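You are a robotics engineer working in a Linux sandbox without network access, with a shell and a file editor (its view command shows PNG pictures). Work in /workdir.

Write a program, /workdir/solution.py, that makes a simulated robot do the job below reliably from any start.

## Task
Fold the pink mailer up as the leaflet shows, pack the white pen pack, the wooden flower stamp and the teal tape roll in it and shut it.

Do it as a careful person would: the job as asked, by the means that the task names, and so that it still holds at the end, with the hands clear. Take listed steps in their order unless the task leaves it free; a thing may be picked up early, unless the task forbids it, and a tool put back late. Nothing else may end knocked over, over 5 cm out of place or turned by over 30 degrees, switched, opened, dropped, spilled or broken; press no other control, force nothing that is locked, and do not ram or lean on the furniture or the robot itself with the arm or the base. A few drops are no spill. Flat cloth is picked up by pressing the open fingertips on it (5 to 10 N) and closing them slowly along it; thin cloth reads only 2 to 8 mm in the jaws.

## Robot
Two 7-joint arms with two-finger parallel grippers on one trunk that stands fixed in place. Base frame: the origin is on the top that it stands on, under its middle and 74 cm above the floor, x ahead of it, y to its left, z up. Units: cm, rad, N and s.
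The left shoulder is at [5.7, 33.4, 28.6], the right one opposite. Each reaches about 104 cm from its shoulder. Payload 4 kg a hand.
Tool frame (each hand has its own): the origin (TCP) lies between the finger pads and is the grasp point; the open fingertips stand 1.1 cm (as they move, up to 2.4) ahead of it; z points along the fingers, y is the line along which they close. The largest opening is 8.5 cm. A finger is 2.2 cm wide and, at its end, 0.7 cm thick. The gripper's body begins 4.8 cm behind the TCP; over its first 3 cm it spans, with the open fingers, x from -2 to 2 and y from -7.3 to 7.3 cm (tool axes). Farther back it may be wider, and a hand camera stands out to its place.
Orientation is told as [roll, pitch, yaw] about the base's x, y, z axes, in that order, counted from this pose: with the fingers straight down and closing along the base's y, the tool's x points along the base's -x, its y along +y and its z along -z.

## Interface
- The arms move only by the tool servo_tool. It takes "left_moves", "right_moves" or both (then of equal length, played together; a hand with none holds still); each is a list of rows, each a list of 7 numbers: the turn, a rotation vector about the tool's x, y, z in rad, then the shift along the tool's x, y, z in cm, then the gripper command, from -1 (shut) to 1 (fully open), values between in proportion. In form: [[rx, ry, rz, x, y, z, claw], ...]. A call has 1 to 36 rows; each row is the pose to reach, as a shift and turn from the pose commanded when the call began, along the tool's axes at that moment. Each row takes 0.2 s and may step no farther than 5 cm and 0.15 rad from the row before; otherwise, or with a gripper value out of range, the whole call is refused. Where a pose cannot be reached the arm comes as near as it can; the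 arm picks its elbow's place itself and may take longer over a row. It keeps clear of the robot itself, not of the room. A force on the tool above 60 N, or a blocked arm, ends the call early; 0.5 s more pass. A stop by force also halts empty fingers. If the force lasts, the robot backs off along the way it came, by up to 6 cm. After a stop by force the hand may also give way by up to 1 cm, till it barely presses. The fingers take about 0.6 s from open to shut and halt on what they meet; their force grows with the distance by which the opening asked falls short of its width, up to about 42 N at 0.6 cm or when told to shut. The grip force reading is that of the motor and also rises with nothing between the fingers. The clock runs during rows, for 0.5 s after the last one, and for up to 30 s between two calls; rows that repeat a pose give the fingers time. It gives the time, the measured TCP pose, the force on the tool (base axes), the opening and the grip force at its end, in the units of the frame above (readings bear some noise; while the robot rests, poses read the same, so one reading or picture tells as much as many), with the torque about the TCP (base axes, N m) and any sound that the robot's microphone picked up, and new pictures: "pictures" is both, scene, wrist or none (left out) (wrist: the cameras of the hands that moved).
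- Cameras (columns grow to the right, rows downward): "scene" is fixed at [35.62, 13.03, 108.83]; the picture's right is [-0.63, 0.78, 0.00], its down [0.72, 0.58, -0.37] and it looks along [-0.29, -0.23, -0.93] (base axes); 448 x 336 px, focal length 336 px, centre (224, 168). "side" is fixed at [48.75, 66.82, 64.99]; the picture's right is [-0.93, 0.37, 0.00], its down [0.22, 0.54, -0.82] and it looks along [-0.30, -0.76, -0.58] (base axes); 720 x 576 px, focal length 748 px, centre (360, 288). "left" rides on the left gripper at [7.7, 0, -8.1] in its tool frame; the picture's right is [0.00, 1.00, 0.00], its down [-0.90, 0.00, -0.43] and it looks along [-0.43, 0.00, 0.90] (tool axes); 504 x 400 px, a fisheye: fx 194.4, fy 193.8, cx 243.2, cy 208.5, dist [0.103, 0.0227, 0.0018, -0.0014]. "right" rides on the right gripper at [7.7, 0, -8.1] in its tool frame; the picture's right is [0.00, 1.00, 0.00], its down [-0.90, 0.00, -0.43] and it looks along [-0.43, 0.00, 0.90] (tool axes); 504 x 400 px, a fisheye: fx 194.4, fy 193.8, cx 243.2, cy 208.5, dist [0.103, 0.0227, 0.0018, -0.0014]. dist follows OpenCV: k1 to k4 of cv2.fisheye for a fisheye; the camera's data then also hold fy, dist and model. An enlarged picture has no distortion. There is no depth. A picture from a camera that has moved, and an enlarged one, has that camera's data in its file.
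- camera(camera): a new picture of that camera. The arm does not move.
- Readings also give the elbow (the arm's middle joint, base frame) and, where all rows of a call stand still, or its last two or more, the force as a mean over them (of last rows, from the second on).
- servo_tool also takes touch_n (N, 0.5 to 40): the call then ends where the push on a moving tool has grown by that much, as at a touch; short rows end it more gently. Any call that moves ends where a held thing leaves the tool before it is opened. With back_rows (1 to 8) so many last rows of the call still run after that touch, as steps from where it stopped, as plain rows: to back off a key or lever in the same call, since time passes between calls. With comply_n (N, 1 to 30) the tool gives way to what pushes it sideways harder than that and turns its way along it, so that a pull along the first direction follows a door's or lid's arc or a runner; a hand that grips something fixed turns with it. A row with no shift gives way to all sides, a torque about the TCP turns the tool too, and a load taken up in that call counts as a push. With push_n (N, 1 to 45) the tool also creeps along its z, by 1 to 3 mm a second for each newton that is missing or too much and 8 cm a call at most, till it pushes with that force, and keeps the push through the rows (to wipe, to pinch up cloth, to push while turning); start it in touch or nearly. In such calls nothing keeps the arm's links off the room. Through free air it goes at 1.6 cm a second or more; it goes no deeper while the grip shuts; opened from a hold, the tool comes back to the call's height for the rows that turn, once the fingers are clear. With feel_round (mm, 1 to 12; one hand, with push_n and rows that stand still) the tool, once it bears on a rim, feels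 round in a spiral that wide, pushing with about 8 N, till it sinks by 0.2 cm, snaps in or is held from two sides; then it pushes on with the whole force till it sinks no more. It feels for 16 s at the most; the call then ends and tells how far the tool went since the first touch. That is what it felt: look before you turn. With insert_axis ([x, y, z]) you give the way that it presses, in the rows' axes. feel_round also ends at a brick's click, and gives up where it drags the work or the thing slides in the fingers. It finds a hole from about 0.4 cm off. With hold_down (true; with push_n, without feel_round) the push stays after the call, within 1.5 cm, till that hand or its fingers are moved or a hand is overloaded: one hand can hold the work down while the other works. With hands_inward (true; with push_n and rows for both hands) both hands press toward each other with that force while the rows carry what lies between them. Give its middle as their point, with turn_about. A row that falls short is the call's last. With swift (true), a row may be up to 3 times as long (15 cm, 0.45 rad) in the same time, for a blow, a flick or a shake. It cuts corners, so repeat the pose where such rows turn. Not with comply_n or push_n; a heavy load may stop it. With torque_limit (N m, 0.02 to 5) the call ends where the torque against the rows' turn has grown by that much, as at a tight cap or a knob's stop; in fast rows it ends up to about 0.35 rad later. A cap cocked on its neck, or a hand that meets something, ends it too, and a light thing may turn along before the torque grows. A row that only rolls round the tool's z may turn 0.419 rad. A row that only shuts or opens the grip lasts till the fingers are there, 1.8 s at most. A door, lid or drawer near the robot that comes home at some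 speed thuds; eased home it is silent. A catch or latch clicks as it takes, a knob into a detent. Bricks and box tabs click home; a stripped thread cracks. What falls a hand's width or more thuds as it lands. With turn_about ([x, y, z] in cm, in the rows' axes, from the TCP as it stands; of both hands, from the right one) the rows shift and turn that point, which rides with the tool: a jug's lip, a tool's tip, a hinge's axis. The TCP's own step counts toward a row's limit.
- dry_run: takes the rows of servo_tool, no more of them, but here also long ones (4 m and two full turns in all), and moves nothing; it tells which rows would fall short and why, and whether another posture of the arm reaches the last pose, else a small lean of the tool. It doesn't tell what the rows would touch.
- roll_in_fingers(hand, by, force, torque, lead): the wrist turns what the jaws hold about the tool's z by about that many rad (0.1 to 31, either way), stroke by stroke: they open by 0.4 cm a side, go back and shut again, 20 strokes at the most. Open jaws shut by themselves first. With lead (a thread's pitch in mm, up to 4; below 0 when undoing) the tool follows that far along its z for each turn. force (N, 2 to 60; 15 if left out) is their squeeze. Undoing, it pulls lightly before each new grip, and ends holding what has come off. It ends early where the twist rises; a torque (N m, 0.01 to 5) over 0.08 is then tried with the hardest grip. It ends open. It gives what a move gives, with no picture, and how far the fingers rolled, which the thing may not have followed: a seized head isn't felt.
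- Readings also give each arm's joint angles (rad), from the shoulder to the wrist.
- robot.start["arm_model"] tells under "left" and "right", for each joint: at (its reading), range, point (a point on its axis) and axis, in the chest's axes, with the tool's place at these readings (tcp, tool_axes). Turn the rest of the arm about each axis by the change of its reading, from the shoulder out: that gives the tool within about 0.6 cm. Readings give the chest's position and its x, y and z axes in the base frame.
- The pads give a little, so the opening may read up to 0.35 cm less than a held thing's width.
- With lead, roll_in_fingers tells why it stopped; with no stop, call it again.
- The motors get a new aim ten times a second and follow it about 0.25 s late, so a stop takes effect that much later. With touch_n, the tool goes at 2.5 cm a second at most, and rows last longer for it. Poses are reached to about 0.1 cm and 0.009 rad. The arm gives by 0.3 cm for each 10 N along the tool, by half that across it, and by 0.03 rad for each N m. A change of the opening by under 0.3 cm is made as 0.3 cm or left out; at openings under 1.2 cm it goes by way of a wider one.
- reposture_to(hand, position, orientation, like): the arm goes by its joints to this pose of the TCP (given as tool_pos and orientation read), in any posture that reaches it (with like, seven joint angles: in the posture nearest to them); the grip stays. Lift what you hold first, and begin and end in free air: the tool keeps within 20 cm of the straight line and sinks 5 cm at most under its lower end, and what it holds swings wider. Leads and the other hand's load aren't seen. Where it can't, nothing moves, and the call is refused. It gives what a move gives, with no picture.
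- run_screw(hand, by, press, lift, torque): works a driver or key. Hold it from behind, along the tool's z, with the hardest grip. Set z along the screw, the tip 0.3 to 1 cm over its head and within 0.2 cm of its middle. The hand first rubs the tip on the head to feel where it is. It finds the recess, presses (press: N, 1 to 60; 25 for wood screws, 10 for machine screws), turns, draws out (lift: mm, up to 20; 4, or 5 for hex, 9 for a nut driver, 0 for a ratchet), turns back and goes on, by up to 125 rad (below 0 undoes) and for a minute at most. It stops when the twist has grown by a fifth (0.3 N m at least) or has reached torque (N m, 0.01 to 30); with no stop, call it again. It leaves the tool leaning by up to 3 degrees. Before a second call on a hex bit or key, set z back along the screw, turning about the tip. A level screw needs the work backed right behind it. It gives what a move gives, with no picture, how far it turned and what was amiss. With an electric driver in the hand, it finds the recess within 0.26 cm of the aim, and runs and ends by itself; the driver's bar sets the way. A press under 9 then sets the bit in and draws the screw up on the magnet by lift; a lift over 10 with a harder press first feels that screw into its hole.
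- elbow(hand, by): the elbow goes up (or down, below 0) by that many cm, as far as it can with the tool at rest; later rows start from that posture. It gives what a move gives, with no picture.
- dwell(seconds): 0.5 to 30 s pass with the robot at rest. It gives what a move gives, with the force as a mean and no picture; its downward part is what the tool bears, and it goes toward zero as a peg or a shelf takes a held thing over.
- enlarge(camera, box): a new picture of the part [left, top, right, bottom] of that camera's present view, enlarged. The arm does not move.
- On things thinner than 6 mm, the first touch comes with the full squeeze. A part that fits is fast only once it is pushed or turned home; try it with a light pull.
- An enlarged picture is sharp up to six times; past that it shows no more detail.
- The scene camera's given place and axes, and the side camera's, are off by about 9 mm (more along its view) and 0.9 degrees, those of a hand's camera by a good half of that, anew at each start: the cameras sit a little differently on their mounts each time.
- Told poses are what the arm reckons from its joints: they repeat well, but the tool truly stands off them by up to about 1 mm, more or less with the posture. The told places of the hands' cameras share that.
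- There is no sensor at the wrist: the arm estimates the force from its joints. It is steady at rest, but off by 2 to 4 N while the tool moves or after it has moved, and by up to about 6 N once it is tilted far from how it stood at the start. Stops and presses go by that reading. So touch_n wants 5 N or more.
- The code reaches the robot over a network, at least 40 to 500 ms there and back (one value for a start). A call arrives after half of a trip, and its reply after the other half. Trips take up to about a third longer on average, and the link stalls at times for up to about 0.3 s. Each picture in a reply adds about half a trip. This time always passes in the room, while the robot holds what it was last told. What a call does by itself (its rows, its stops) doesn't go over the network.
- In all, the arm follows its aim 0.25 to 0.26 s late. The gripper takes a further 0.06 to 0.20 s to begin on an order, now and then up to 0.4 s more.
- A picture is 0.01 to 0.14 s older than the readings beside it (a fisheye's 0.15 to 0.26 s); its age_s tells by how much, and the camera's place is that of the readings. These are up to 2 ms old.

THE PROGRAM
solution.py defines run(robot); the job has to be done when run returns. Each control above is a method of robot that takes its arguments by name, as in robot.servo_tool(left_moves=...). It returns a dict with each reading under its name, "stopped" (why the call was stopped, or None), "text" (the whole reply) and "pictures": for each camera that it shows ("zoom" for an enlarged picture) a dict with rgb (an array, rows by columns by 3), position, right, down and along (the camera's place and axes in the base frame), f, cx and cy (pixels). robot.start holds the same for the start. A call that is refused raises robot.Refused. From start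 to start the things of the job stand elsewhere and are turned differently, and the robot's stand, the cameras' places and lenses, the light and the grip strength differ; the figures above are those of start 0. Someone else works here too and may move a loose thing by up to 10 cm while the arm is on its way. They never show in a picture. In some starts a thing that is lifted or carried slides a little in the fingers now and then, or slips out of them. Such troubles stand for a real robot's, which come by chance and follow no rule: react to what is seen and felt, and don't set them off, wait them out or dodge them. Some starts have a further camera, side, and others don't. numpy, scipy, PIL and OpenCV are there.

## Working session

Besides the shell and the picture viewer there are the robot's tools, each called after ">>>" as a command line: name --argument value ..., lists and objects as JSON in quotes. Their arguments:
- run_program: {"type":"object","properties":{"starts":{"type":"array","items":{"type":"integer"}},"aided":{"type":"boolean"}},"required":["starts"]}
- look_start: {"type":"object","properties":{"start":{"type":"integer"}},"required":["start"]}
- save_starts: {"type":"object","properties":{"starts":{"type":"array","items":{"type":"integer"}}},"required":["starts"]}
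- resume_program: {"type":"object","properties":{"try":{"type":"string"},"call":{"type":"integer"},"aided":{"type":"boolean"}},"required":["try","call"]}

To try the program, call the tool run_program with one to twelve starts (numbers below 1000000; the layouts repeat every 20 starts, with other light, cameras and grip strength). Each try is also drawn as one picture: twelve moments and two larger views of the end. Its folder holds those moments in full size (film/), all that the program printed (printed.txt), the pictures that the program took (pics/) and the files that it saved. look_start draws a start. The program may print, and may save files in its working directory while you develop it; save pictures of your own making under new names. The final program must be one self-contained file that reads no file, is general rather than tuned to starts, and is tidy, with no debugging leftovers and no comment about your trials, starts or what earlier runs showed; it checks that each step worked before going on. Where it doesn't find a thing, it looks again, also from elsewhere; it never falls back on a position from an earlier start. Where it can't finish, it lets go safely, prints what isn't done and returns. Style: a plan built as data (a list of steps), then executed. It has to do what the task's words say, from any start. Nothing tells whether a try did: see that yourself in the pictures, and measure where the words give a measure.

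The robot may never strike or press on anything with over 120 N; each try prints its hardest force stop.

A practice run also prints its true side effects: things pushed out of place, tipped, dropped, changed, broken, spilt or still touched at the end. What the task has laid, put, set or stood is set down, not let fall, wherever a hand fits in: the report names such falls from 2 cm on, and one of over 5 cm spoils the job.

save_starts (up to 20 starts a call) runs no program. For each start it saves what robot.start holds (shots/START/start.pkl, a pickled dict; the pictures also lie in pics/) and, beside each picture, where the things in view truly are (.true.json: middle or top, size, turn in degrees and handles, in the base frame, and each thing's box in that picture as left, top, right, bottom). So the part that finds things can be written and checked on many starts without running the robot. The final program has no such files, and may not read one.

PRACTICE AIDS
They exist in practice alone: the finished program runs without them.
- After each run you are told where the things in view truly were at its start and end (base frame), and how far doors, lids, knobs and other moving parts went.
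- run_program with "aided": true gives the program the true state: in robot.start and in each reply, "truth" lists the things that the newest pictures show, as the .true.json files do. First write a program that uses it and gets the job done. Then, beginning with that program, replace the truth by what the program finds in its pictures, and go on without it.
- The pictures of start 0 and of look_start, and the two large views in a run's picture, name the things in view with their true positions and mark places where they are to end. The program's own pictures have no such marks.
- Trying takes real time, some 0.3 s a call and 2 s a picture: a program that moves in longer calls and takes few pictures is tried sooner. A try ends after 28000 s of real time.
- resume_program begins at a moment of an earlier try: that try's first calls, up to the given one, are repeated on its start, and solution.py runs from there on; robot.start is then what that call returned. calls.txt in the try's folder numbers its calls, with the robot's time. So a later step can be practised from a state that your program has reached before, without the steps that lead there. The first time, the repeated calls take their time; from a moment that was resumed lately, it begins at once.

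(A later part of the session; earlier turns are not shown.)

View /workdir/v/m.png

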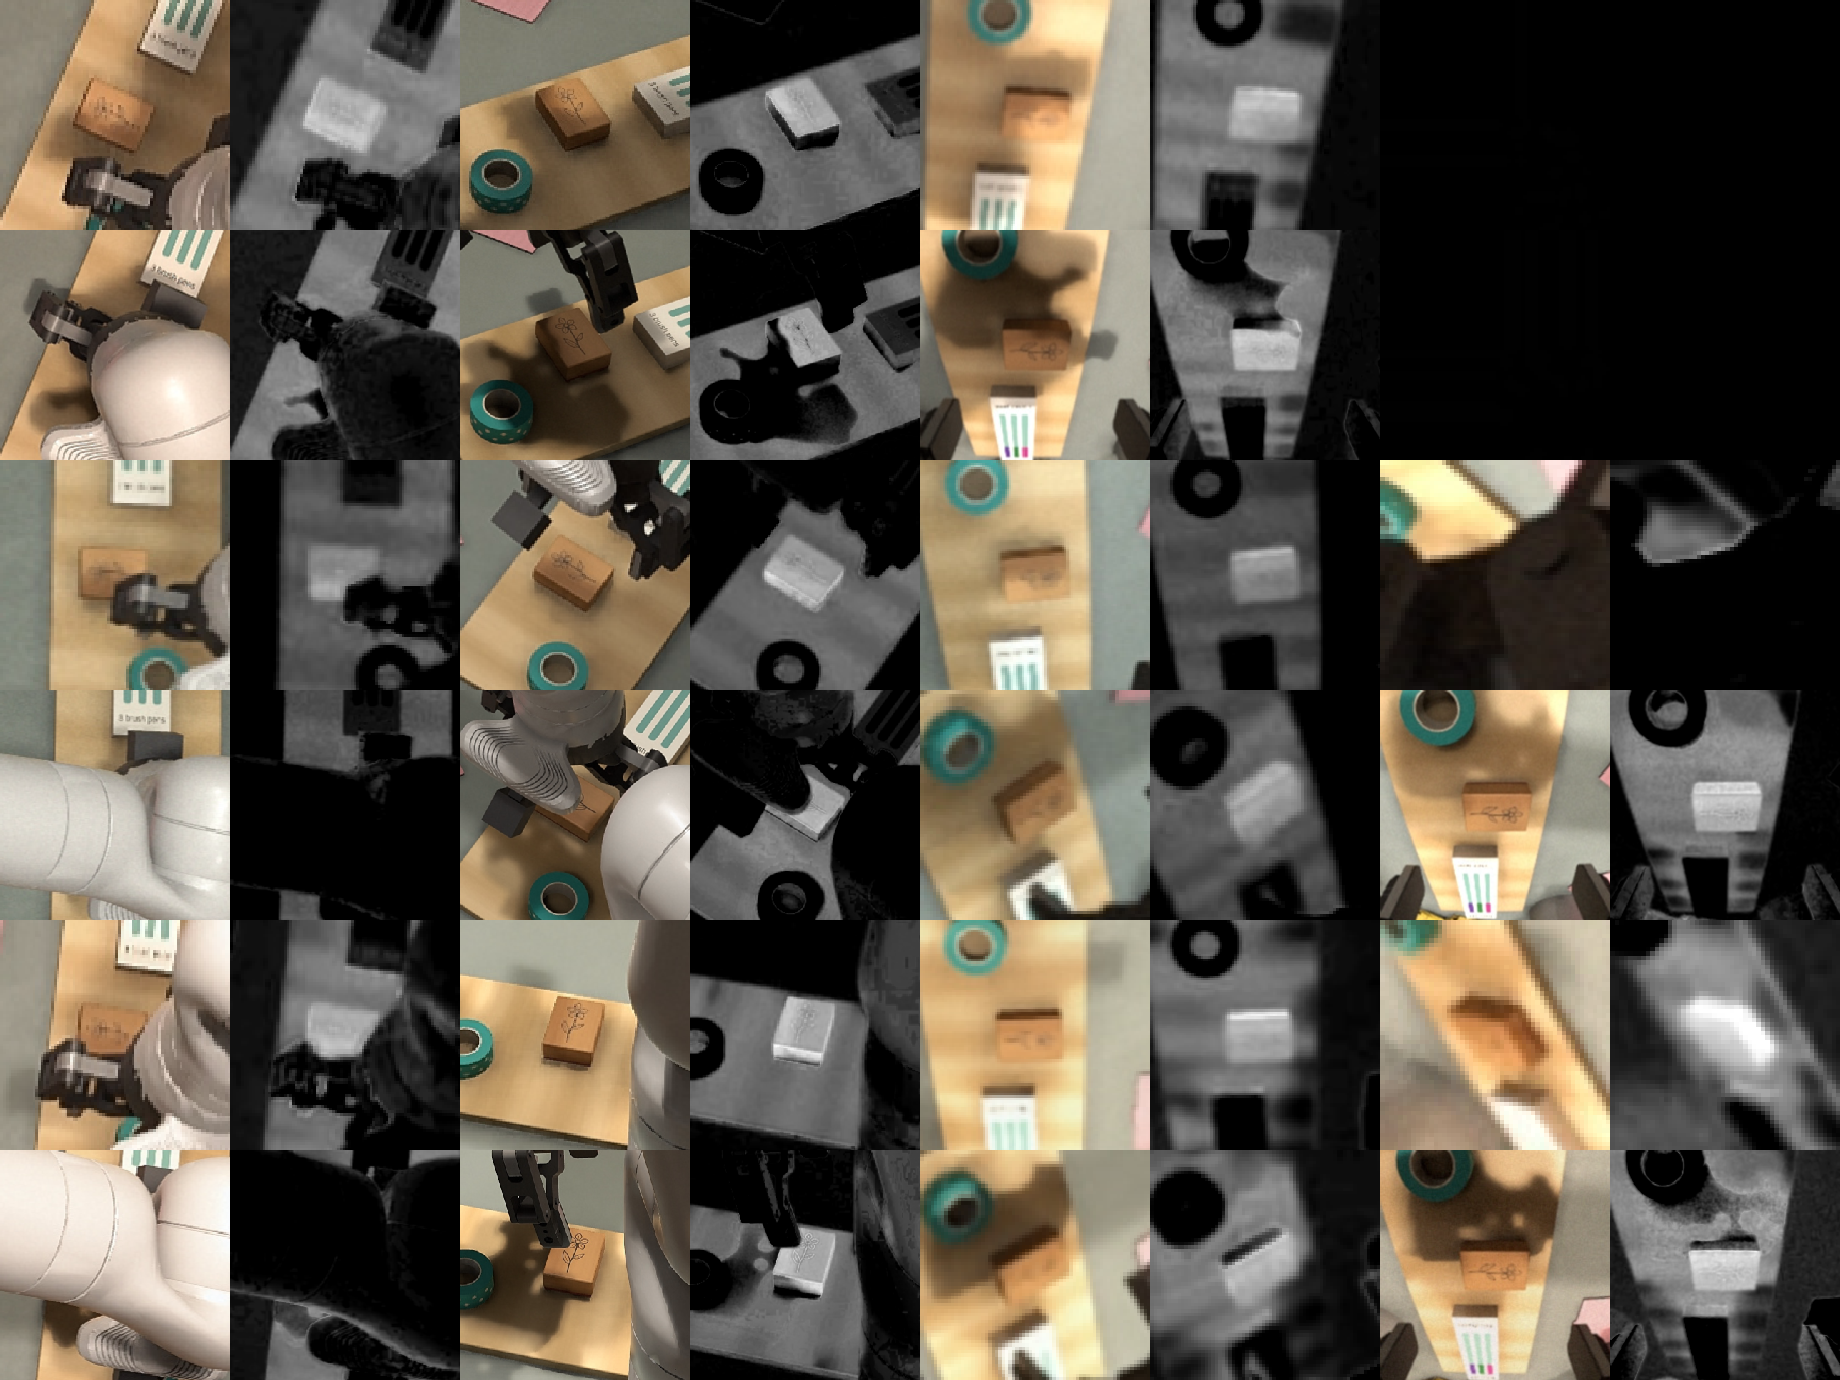

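```bash
cd /workdir && ls && wc -l src/*.py && cat src/a_core.py
```

```text
build.sh
e1.py
e2.py
e3.py
e4.py
e5.py
fake.py
k1.py
last.sh
lib0.py
log.txt
main.py
mkstarts.py
mont.py
pics
rect.py
rs.py
runs
shots
show.sh
solution.py
src
start0
sum.sh
t1.py
t2.py
t3.py
t4.py
t5.py
t6.py
t7.py
v
vt.py
  216 src/a_core.py
  138 src/c_shapes.py
  180 src/e_eyes.py
  502 src/m_job.py
    1 src/y_starts.py
  141 src/z_dev.py
   19 src/zz_run.py
 1197 total
"""Fold the pink mailer, pack the pen pack, the stamp and the tape roll in it, and shut it.

Lengths are in cm and angles in degrees. The mailer's own frame has its origin on the table under
the middle of its floor, u along the floor's long side, v toward the lid and z up.
"""
import re
from collections import namedtuple
from itertools import product

import cv2
import numpy as np
from scipy import linalg, ndimage
from scipy.spatial.transform import Rotation

# ---------------------------------------------------------------- geometry

X, Y, Z = np.eye(3)
HANDS = ("left", "right")
DOWN = np.diag([-1.0, 1.0, -1.0])
FULL = 8.5
UPPER_ARM, FOREARM, WRIST = 42.1, 31.4, 31.0
MIRROR = {"left": -1, "right": 1}
SWIVEL = {"left": (-35, 55), "right": (0, 55)}
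HOME = {"left": (32, 12, 22), "right": (44, -32, 20)}
BRISK = {"step": 8.0, "twist": 20.0, "swift": True}
Pose = namedtuple("Pose", "p R gap")


class Failed(Exception):
    """A step could not be done."""


def require(condition, otherwise):
    if not condition:
        raise Failed(otherwise)


def vec(*a):
    return np.array(a, float)


def unit(v):
    return np.asarray(v, float) / np.linalg.norm(v)


def sin(a):
    return np.sin(np.radians(a))


def cos(a):
    return np.cos(np.radians(a))


def wrap(a):
    return (a + 180) % 360 - 180


def azimuth(v):
    return np.degrees(np.arctan2(v[1], v[0]))


def turn(rotvec):
    """The rotation matrix of a rotation vector in degrees."""
    return cv2.Rodrigues(np.radians(np.asarray(rotvec, float)))[0]


def tool(camera, lean_u=0.0, lean_v=0.0):
    """Tool axes with the camera toward that azimuth and the hand leaning toward +u and +v."""
    return turn(vec(-lean_v, lean_u, 0)) @ turn(Z * (camera + 180)) @ DOWN


def tool_angles(R):
    """The inverse of tool()."""
    up = -R[:, 2]
    lean = up[:2] * np.degrees(np.arccos(np.clip(up[2], -1, 1))) / max(np.hypot(*up[:2]), 1e-9)
    return vec(azimuth(turn(vec(lean[1], -lean[0], 0)) @ R[:, 0]), *lean)


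def reach(gap):
    """How far the fingertips stand ahead of the TCP at this opening."""
    return float(np.interp(gap, [0, 2, 4, 6, 7.5, FULL], [2.4, 2.38, 2.2, 1.85, 1.45, 1.1]))


# ---------------------------------------------------------------- arms


class Arms:
    """Moves the hands through poses given in the base frame."""

    def __init__(self, robot):
        self.robot = robot
        self.last = robot.start
        self.heard = ""
        self.aim = {hand: self.measured(hand) for hand in HANDS}
        chest = vec(*self.last["chest position"])
        self.shoulder = {"left": chest + vec(5.7, 33.4, 0), "right": chest + vec(5.7, -33.4, 0)}

    def call(self, name, **arguments):
        reply = getattr(self.robot, name)(**arguments)
        if "left_tool_pos" in reply:
            self.last = reply
        self.heard += " ".join(re.findall(r"heard: .*", reply["text"]))
        return reply

    def measured(self, hand):
        R = Rotation.from_euler("xyz", self.last[hand + "_orientation"]).as_matrix() @ DOWN
        gap = float(np.clip(self.last[hand + "_gripper_width"], 0, FULL))
        return Pose(vec(*self.last[hand + "_tool_pos"]), R, gap)

    def force(self, hand):
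        return vec(*self.last[hand + "_wrist_force"])

    def move(self, paths, step=4.0, twist=8.0, laden=False, **options):
        """Run each hand through its list of poses, in rows of at most that shift and turn.

        Returns whether a touch that was asked for ended the move. Any other stop is a failure, except that
        card may slide off the fingers of a hand that is not laden.
        """
        rows = {hand: [] for hand in paths}
        now = dict(self.aim)
        for k in range(max(map(len, paths.values()))):
            goal = {hand: path[min(k, len(path) - 1)] for hand, path in paths.items()}
            spin = {h: Rotation.from_matrix(now[h].R.T @ goal[h].R).as_rotvec(degrees=True) for h in goal}
            need = max(max(np.linalg.norm(goal[h].p - now[h].p) / step, np.linalg.norm(spin[h]) / twist) for h in goal)
            for t in np.linspace(0, 1, max(int(np.ceil(need - 1e-6)), 1) + 1)[1:]:
                for h, g in goal.items():
                    rows[h].append(Pose(now[h].p + t * (g.p - now[h].p), now[h].R @ turn(t * spin[h]), g.gap))
            now.update(goal)
        first, total = 0, max(map(len, rows.values()))
        while first < total:
            part = {hand: rows[hand][first:first + 36] for hand in rows}
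            moves = {hand + "_moves": [self.row(self.aim[hand], pose) for pose in part[hand]] for hand in part}
            reply = self.call("servo_tool", **moves, **options)
            why = reply["stopped"] or ("out of reach" if "out of reach" in reply["text"] else None)
            for hand, poses in part.items():
                self.aim[hand] = poses[-1]
                if why or "push_n" in options:
                    self.aim[hand] = self.measured(hand)._replace(gap=poses[-1].gap)
            if why and not laden and "left the tool" in reply["text"]:
                done = first + int(re.search(r"row (\d+)", reply["text"]).group(1)) - 1
                return self.move({hand: rows[hand][done:] for hand in rows}, step, twist, **options)
            if why and "touch_n" in options and "left the tool" not in reply["text"]:
                return True
            if why:
                raise Failed(why)
            first += 36
        return False

    @staticmethod
    def row(start, pose):
        spin = Rotation.from_matrix(start.R.T @ pose.R).as_rotvec()
        return [*map(float, spin), *map(float, start.R.T @ (pose.p - start.p)), 2 * pose.gap / FULL - 1]

    def swivel(self, hand):
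        """How far the elbow is swung outward from its highest place."""
        pose = self.aim[hand]
        n = unit(pose.p - WRIST * pose.R[:, 2] - self.shoulder[hand])
        up, elbow = unit(Z - n[2] * n), vec(*self.last[hand + "_elbow"]) - self.shoulder[hand]
        return MIRROR[hand] * azimuth((elbow @ up, elbow @ np.cross(n, up)))

    def posture(self, hand, pose, swivel):
        """The joint angles that reach the pose with the elbow swung outward by that much."""
        line = pose.p - WRIST * pose.R[:, 2] - self.shoulder[hand]
        d, n = np.linalg.norm(line), unit(line)
        up = turn(n * MIRROR[hand] * swivel) @ unit(Z - n[2] * n)
        along = np.clip((UPPER_ARM ** 2 + d ** 2 - FOREARM ** 2) / (2 * UPPER_ARM * d), -1, 1)
        upper = along * n + np.sqrt(1 - along ** 2) * up
        R, joints = np.eye(3), []
        for link in (upper, unit(line - UPPER_ARM * upper), pose.R[:, 2]):
            local = R.T @ link
            spin, bend = azimuth(local), np.degrees(np.arccos(np.clip(local[2], -1, 1)))
            joints += [-MIRROR[hand] * spin, bend]
            R = R @ turn(Z * spin) @ turn(Y * bend)
        return vec(-joints[0], *joints[1:], -MIRROR[hand] * azimuth(-R.T @ pose.R[:, 0]))

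    def travel(self, hand, goal, height=0.0, via=None, laden=False):
        """Take a hand through free air: up to that height, across, and down to the goal.

        A turn of the wrist that would swing the elbow too far is made by the joints, at the hand's home.
        """
        start, end = (q._replace(p=vec(*q.p[:2], max(q.p[2], height))) for q in (self.aim[hand], goal))
        low, high = SWIVEL[hand]
        roll = self.posture(hand, end, 0)[6] - self.posture(hand, start, 0)[6]
        if abs(roll) > 120 or abs(roll) > 35 and not low < self.swivel(hand) + 0.42 * roll < high:
            self.go_home(hand, goal.R, height)
            start = self.aim[hand]._replace(p=vec(*HOME[hand][:2], max(HOME[hand][2], height)))
        between = [] if via is None else [end._replace(p=vec(*via[:2], end.p[2]))]
        return self.move({hand: [start, *between, end, goal]}, **({"laden": True} if laden else BRISK))

    def strain(self, hand, *poses):
        """A measure of how awkward it is for an arm to go through these poses."""
        joints = np.array([self.posture(hand, pose, np.mean(SWIVEL[hand])) for pose in (self.aim[hand], *poses)])
        spans = vec(*[np.linalg.norm(q.p - WRIST * q.R[:, 2] - self.shoulder[hand]) for q in poses])
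        excess = np.r_[np.abs(joints[1:, 5]) - 105, np.abs(joints[1:, 6]) - 150, 5 * (np.abs(spans - 44) - 16)]
        rolls = np.abs(np.diff(joints[:, 6]))
        return 10 * np.maximum(excess, 0).sum() + 0.4 * rolls[0] + rolls[1:].sum() + spans.sum()

    def go_home(self, hand, R=None, height=0.0):
        """Take a hand out of the way, and give it these tool axes there."""
        now = self.aim[hand]
        home = now._replace(p=vec(*HOME[hand][:2], max(HOME[hand][2], height)))
        self.move({hand: [now._replace(p=vec(*now.p[:2], max(now.p[2], height))), home]}, **BRISK)
        if R is not None:
            self.reposture(hand, home._replace(R=R))

    def reposture(self, hand, pose):
        """Take a hand to a pose by the joints. A hand that leans outward keeps its elbow high, clear of the room."""
        leans_out = MIRROR[hand] * pose.R[1, 2] > 0.45
        joints = self.posture(hand, pose, 5 if leans_out else np.mean(SWIVEL[hand]))
        reply = self.call("reposture_to", hand=hand, position=pose.p.tolist(), like=np.radians(joints).tolist(),
                          orientation=Rotation.from_matrix(pose.R @ DOWN).as_euler("xyz").tolist())
        self.aim[hand] = self.measured(hand)._replace(gap=pose.gap) if reply["stopped"] else pose
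        require(not reply["stopped"], reply["stopped"])

    def wait(self, seconds):
        self.call("dwell", seconds=seconds)
```

```bash
cd /workdir && cat src/c_shapes.py src/e_eyes.py
```

```text
# ---------------------------------------------------------------- shapes

CARD = 0.3
Fold = namedtuple("Fold", "parent hinge outward plate")


class Plate:
    """A flat piece, with points along its outline, the outward direction at each, and points on its face."""

    def __init__(self, outline, thickness=CARD, spacing=0.7):
        self.thickness = thickness
        self.corners = np.c_[np.array(outline, float), np.zeros(len(outline))]
        sides = np.roll(self.corners, -1, 0) - self.corners
        up = unit(np.cross(self.corners, sides).sum(0))
        edge, outward = [], []
        for corner, side in zip(self.corners, sides):
            n = max(1, round(np.linalg.norm(side) / spacing))
            edge += [corner + side * (k + 0.5) / n for k in range(n)]
            outward += [unit(np.cross(side, up))] * n
        self.edge, self.outward = np.array(edge), np.array(outward)
        self.face, self.around = ((self.edge + by * self.outward)[1::3] for by in (-0.6, 1.0))


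def blank():
    """The mailer's panels as they lie flat. Those that it has twice are named with the sign of their end."""
    def across(*half):
        return Plate([*half, *[(-u, v) for u, v in half[::-1]]])

    folds = {
        "floor": Fold(None, 0 * X, X, across((9.33, -5.15), (9.33, 5.15))),
        "front": Fold("floor", -5.15 * Y, -Y, across((9.15, -5.15), (9.15, -12.45), (1.1, -12.45), (0.55, -11.45))),
        "back": Fold("floor", 5.15 * Y, Y, across((9.15, 5.15), (9.15, 12.48))),
        "lid": Fold("back", 12.48 * Y, Y, across((8.25, 12.48), (8.25, 22.5))),
        "flap": Fold("lid", 22.5 * Y, Y, across((7.85, 22.5), (7.85, 27.2), (7.2, 28.6), (5.8, 29.22))),
    }
    for s in (1, -1):
        def end(*outline):
            return Plate([(s * u, v) for u, v in outline])

        def along(*half):
            return end(*half, *[(u, -v) for u, v in half[::-1]])

        ear = ((9.0, 5.45), (13.75, 5.45), (13.75, 10.6), (11.5, 12.13), (9.0, 12.18))
        wing = ((0, 0.25), (1.5, 0.45), (3, 1.1), (4.6, 2.3), (5.7, 3.6), (6.42, 4.7), (6.42, 7.2), (0, 9.3))
        folds["outer", s] = Fold("floor", 9.33 * s * X, s * X, along((9.33, 5.32), (16.63, 5.32)))
        folds["top", s] = Fold(("outer", s), 16.63 * s * X, s * X, along((16.63, 4.9), (17.31, 4.9)))
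        folds["inner", s] = Fold(("top", s), 17.31 * s * X, s * X, along((17.31, 4.9), (24.43, 4.65), (24.43, 1), (24.67, 0.9)))
        folds["front ear", s] = Fold("front", 9.0 * s * X, s * X, end(*[(u, -v) for u, v in ear]))
        folds["back ear", s] = Fold("back", 9.0 * s * X, s * X, end(*ear))
        folds["wing", s] = Fold("lid", 8.17 * s * X, s * X, end(*[(8.17 + w, 12.48 + r) for w, r in wing]))
    return folds


FOLDS = blank()


class Mailer:
    """The mailer in a state: x, y and yaw of its floor, and the angle of each fold that is not flat."""

    @staticmethod
    def parts(state):
        frames = {None: (turn(Z * state["yaw"]), vec(state["x"], state["y"], CARD / 2))}
        for name, fold in FOLDS.items():
            (R, t), bend = frames[fold.parent], turn(state.get(name, 0) * vec(fold.outward[1], -fold.outward[0], 0))
            frames[name] = R @ bend, t + R @ (fold.hinge - bend @ fold.hinge)
        return [(fold.plate, *frames[name]) for name, fold in FOLDS.items()]

    @staticmethod
    def colour(r, g, b):
        return np.clip(5 * (r + b - 2 * g) / (r + 80), -0.3, 1.1)


class Thing:
    """A thing to pack, in a state: x, y, z, yaw and pitch of its middle, in the base frame or in that of a hand.

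    One whose sides are much darker than its top is known by its top alone.
    """

    def __init__(self, name, size, colour, is_round=False, by_top=False):
        self.name, self.size, self.colour = name, vec(*size), colour
        corners = [(cos(a), sin(a)) for a in range(0, 360, 15)] if is_round else [(1, -1), (1, 1), (-1, 1), (-1, -1)]
        self.plate = Plate(corners * self.size[:2] / 2, 0 if by_top else size[2], 0.5)
        self.turns = [0] if is_round else np.arange(0, 180, 60 / size[0])

    def parts(self, state):
        hand = state.get("hand", Pose(0 * Z, DOWN, 0))
        R = hand.R @ DOWN @ turn(Y * state.get("pitch", 0)) @ turn(Z * state["yaw"])
        middle = hand.p + hand.R @ DOWN @ middle_of(state)
        return [(self.plate, R, middle + R[:, 2] * (self.size[2] - self.plate.thickness) / 2)]


def middle_of(state):
    return vec(state["x"], state["y"], state["z"])


def woody(r, g, b):
    return np.min([8 * np.log((r + 20) / (g + 20)), 16 * np.log((g + 20) / (b + 20)) - 1, r / 15 - 3], 0).clip(-0.5)


def teal(r, g, b):
    return np.clip(4 * (g - r) / (g + 40) - 0.15, 0, 1.2)


def white(r, g, b):
    return 3 * np.log(np.maximum(b, 70) / 130) + teal(r, g, b)


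STAMP = Thing("wooden flower stamp", (5.0, 3.8, 1.8), woody)
TAPE = Thing("teal tape roll", (4.4, 4.4, 1.6), teal, is_round=True)
PEN = Thing("white pen pack", (14.8, 4.4, 1.7), white, by_top=True)


def rim(parts, eye):
    """The outline points in sight from the eye: their part, their place in it, and their outward direction there."""
    owner = np.concatenate([np.full(len(part[0].edge), k) for k, part in enumerate(parts)])
    local = []
    for plate, R, t in parts:
        seen_from = (eye - t) @ R
        side = np.full(len(plate.edge), np.sign(seen_from[2]))
        if plate.thickness > CARD:
            side[((seen_from - plate.edge) * plate.outward).sum(1) > 0] *= -1
        local.append(plate.edge + np.outer(side, Z * plate.thickness / 2))
    local, outward = np.concatenate(local), np.concatenate([part[0].outward for part in parts])
    points, free = placed(parts, owner, local), np.ones(len(owner), bool)
    for k, (plate, R, t) in enumerate(parts):
        a, b = (eye - t) @ R, (points - t) @ R
        hit = (a + (b - a) * (a[2] / (a[2] - b[:, 2] + 1e-9))[:, None])[:, :2]
        inside = ((hit > plate.corners.min(0)[:2] + 0.1) & (hit < plate.corners.max(0)[:2] - 0.1)).all(1)
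        free &= ~(inside & (a[2] * b[:, 2] < 0) & (owner != k))
    return owner[free], local[free], outward[free]


def placed(parts, owner, local):
    """Points of parts in the base frame."""
    R, t = (np.array([part[k] for part in parts]) for k in (1, 2))
    return np.einsum("nij,nj->ni", R[owner], local) + t[owner]


# ---------------------------------------------------------------- eyes

CAMERAS = ("scene", "side", *HANDS)
Fit = namedtuple("Fit", "state doubt support errors trust")


def sample(image, pixels):
    """The image's values at these places, and zero outside it."""
    return cv2.remap(image, (pixels - 0.5).astype(np.float32), None, cv2.INTER_LINEAR)


class View:
    """One picture. Its camera's error is a shift and a turn in the axes of the camera's mount."""

    def __init__(self, camera, picture, mount=np.eye(3)):
        self.index, self.picture, self.mount = CAMERAS.index(camera), picture, mount
        self.maps = {}
        self.correct(np.zeros((len(CAMERAS), 6)))

    def correct(self, errors):
        error = errors[self.index]
        self.eye = vec(*self.picture["position"]) + self.mount @ error[:3]
        self.axes = turn(self.mount @ error[3:]) @ np.array([self.picture[k] for k in ("right", "down", "along")]).T
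        return self

    def project(self, points):
        c, d = self.picture, (points - self.eye) @ self.axes
        if c.get("model") == "fisheye":
            r = np.hypot(d[..., 0], d[..., 1]) + 1e-9
            angle = np.arctan2(r, np.maximum(d[..., 2], 0))
            scale = angle * np.polyval([*c["dist"][::-1], 1], angle ** 2) / r * np.where(angle < 1.08, 1, 9)
        else:
            scale = 1 / np.maximum(d[..., 2], 1)
        return d[..., :2] * scale[..., None] * (c["f"], c.get("fy", c["f"])) + (c["cx"], c["cy"])

    def map(self, shape):
        """How much each pixel looks like the shape's colour, and how that changes to the right and down."""
        if shape not in self.maps:
            rgb = cv2.GaussianBlur(np.asarray(self.picture["rgb"], np.float32), (0, 0), 0.7)
            like = shape.colour(*cv2.split(rgb))
            slope = [ndimage.gaussian_filter(like, 1.0, order) for order in ((0, 1), (1, 0))]
            self.maps[shape] = like, np.dstack(slope)
        return self.maps[shape]

    def match(self, shape, parts, span):
        """Pair outline points with the places, within that span, where the shape's colour ends.

        Gives for each pair the part, the point in it, the pixel, the outward direction and the size of a pixel.
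        """
        owner, local, outward = rim(parts, self.eye)
        points = placed(parts, owner, local)
        pixel = self.project(points)
        ahead, out = (self.project(placed(parts, owner, local + 0.05 * d)) - pixel for d in (np.cross(Z, outward), outward))
        normal = ahead[:, ::-1] * (1, -1) / (np.linalg.norm(ahead, axis=1, keepdims=True) + 1e-9)
        normal *= np.sign((normal * out).sum(1))[:, None]
        size = np.linalg.norm(points - self.eye, axis=1) / self.picture["f"]
        line, stride = np.arange(-20, 21), np.maximum(span / size, 2.5) / 20
        slope = sample(self.map(shape)[1], pixel[:, None] + (stride[:, None] * line)[..., None] * normal[:, None])
        drop = -np.einsum("nkc,nc->nk", slope, normal)
        askew = np.abs(np.einsum("nkc,nc->nk", slope, normal[:, ::-1] * (1, -1)))
        before, here, after = drop[:, :-2], drop[:, 1:-1], drop[:, 2:]
        worth = (here > before) * (here >= after) * (here > 0.1) * (here > 2.2 * askew[:, 1:-1]) * np.minimum(here, 0.3)
        best = np.arange(len(owner)), (worth * (1 - (line[1:-1] / 26) ** 2)).argmax(1)
        found = worth[best] > 0
        offset = line[1:-1][best[1]] + (after - before)[best] / np.maximum(4 * here - 2 * (before + after), 1e-9)[best]
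        target = pixel + (stride * offset)[:, None] * normal
        return owner[found], local[found], target[found], normal[found], size[found]


def support(views, shape, state, span=0.2):
    """The number of outline points that the views bear out."""
    parts = shape.parts(state)
    return sum(len(view.match(shape, parts, span)[0]) for view in views)


class Eyes:
    """Takes pictures, fits shapes to them, and learns how far each camera is off its told place."""

    def __init__(self, arms):
        self.arms = arms
        self.fixed = {name: View(name, picture) for name, picture in arms.robot.start["pictures"].items() if name in CAMERAS[:2]}
        self.errors = np.zeros((len(CAMERAS), 6))
        self.trust = np.diag(np.repeat([1.0, 0.7, 1.0, 0.7, 0.4, 0.4, 0.4, 0.4], 3) ** -2)

    def look(self, point, radius, hands=HANDS):
        """Views of what lies within that radius of a point, from the fixed cameras and those of these hands."""
        views = []
        for name, view in self.fixed.items():
            full = vec(*view.picture["rgb"].shape[1::-1])
            part = np.clip(2 * radius * view.picture["f"] / np.linalg.norm(point - view.eye) / full[1], 1 / 6, 1)
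            corner = np.clip(view.correct(self.errors).project(point) - part * full / 2, 0, (1 - part) * full)
            reply = self.arms.call("enlarge", camera=name, box=[int(k) for k in (*corner, *(corner + part * full))])
            views.append(View(name, reply["pictures"]["zoom"]))
        for hand in hands:
            views.append(View(hand, self.arms.call("camera", camera=hand)["pictures"][hand], self.arms.measured(hand).R))
        return [view.correct(self.errors) for view in views]

    @staticmethod
    def search(views, shape, state, radius, turns, cell=0.5, count=1):
        """So many states, shifted within that radius and turned by one of these angles, that best cover the shape's colour.

        A shape of one piece has to stand out from what lies round it on every side.
        """
        parts = shape.parts({**state, "x": 0, "y": 0})
        points = np.concatenate([plate.face @ R.T + t for plate, R, t in parts])
        around = np.concatenate([plate.around @ R.T + t for plate, R, t in parts])
        n, margin = int(radius / cell), int(np.hypot(*around.T[:2]).max() / cell) + 1
        steps = np.arange(-n - margin, n + margin + 1) * cell
        grid = np.stack(np.meshgrid(state["x"] + steps, state["y"] + steps, 0, indexing="ij"), -1)[:, :, 0]
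        levels = np.round(points[:, 2] / 1.5)
        layers = {k: np.array([sample(view.map(shape)[0], view.project(grid + Z * points[levels == k, 2].mean())) for view in views])
                  for k in set(levels)}

        def colour(point, level):
            i, j = np.round(point[:2] / cell).astype(int) + margin
            return layers[level][:, i:i + 2 * n + 1, j:j + 2 * n + 1]

        scores = np.zeros((len(turns), 2 * n + 1, 2 * n + 1))
        for k, angle in enumerate(turns):
            pairs = zip(points @ turn(-Z * angle), around @ turn(-Z * angle), levels)
            if len(parts) > 1:
                scores[k] = sum(colour(point, level) for point, _, level in pairs).sum(0)
            else:
                contrast = sum(np.clip(colour(point, level) - colour(beside, level), -0.3, 0.3) for point, beside, level in pairs)
                scores[k] = (contrast ** 3).sum(0)
        top = scores.max(0)
        peaks = sorted(zip(*np.nonzero(top == ndimage.maximum_filter(top, 9))), key=lambda ij: -top[ij])[:count]
        return [{**state, "x": state["x"] + (i - n) * cell, "y": state["y"] + (j - n) * cell,
                 "yaw": state["yaw"] + turns[scores[:, i, j].argmax()]} for i, j in peaks]

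    def spot(self, views, thing, state, radius):
        """The best fit of a thing that lies within that radius of where the state has it."""
        guesses = self.search(views, thing, state, radius, thing.turns, count=4)
        return max((self.fit(views, thing, g, {"x": 2, "y": 2, "z": 0.4, "yaw": 10}, 0.9) for g in (state, *guesses)), key=lambda f: f.support)

    @staticmethod
    def sweep(views, shape, state, name):
        """The state with that fold at the angle that the views bear out best. In doubt it stays as it is."""
        def worth(angle):
            return support(views, shape, {**state, name: angle}, 0.35) - min(abs(angle - state[name]) / 2, 14)

        return {**state, name: max([state[name], *np.arange(-15, 111, 2.5)], key=worth)}

    def fit(self, views, shape, state, doubt, span=1.5, learn=False):
        """Refine the entries of the state that are in doubt by that much, and with learn the cameras' errors too."""
        n = len(doubt)
        prior, trust = vec(*[state.get(k, 0) for k in doubt]), np.diag(vec(*doubt.values()) ** -2)
        if learn:
            prior, trust = np.r_[prior, self.errors.ravel()], linalg.block_diag(trust, self.trust)

        def arrange(x):
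            for view in views:
                view.correct(x[n:].reshape(-1, 6) if learn else self.errors)
            return shape.parts({**state, **dict(zip(doubt, x))})

        def misses(x, matches):
            parts = arrange(x)
            return np.concatenate([((view.project(placed(parts, owner, local)) - target) * normal).sum(1) * size
                                   for view, (owner, local, target, normal, size) in zip(views, matches)])

        x = prior
        for span in np.geomspace(span, 0.25, 6):
            parts = arrange(x)
            matches = [view.match(shape, parts, span) for view in views]
            noise = np.hypot(0.05, 0.5 * np.concatenate([match[-1] for match in matches]))
            miss = misses(x, matches)
            J = np.array([misses(x + 1e-4 * e, matches) - miss for e in np.eye(len(x))]).T / 1e-4
            J[np.abs(J).max(1, initial=0) > 50] = 0
            step = 0 * x
            for _ in range(5):
                weight = 1 / (4 * noise ** 2 * (1 + ((miss + J @ step) / np.hypot(noise, span / 3)) ** 2) ** 2)
                known = J.T @ (weight[:, None] * J) + trust
                step = np.linalg.solve(known, trust @ (prior - x) - J.T @ (weight * miss))
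            x = x + step
        arrange(x)
        state, spread = {**state, **dict(zip(doubt, x))}, np.linalg.inv(known)
        cameras = (x[n:].reshape(-1, 6), np.linalg.inv(spread[n:, n:])) if learn else (self.errors, self.trust)
        return Fit(state, dict(zip(doubt, np.sqrt(np.diag(spread)))), support(views, shape, state), *cameras)
```

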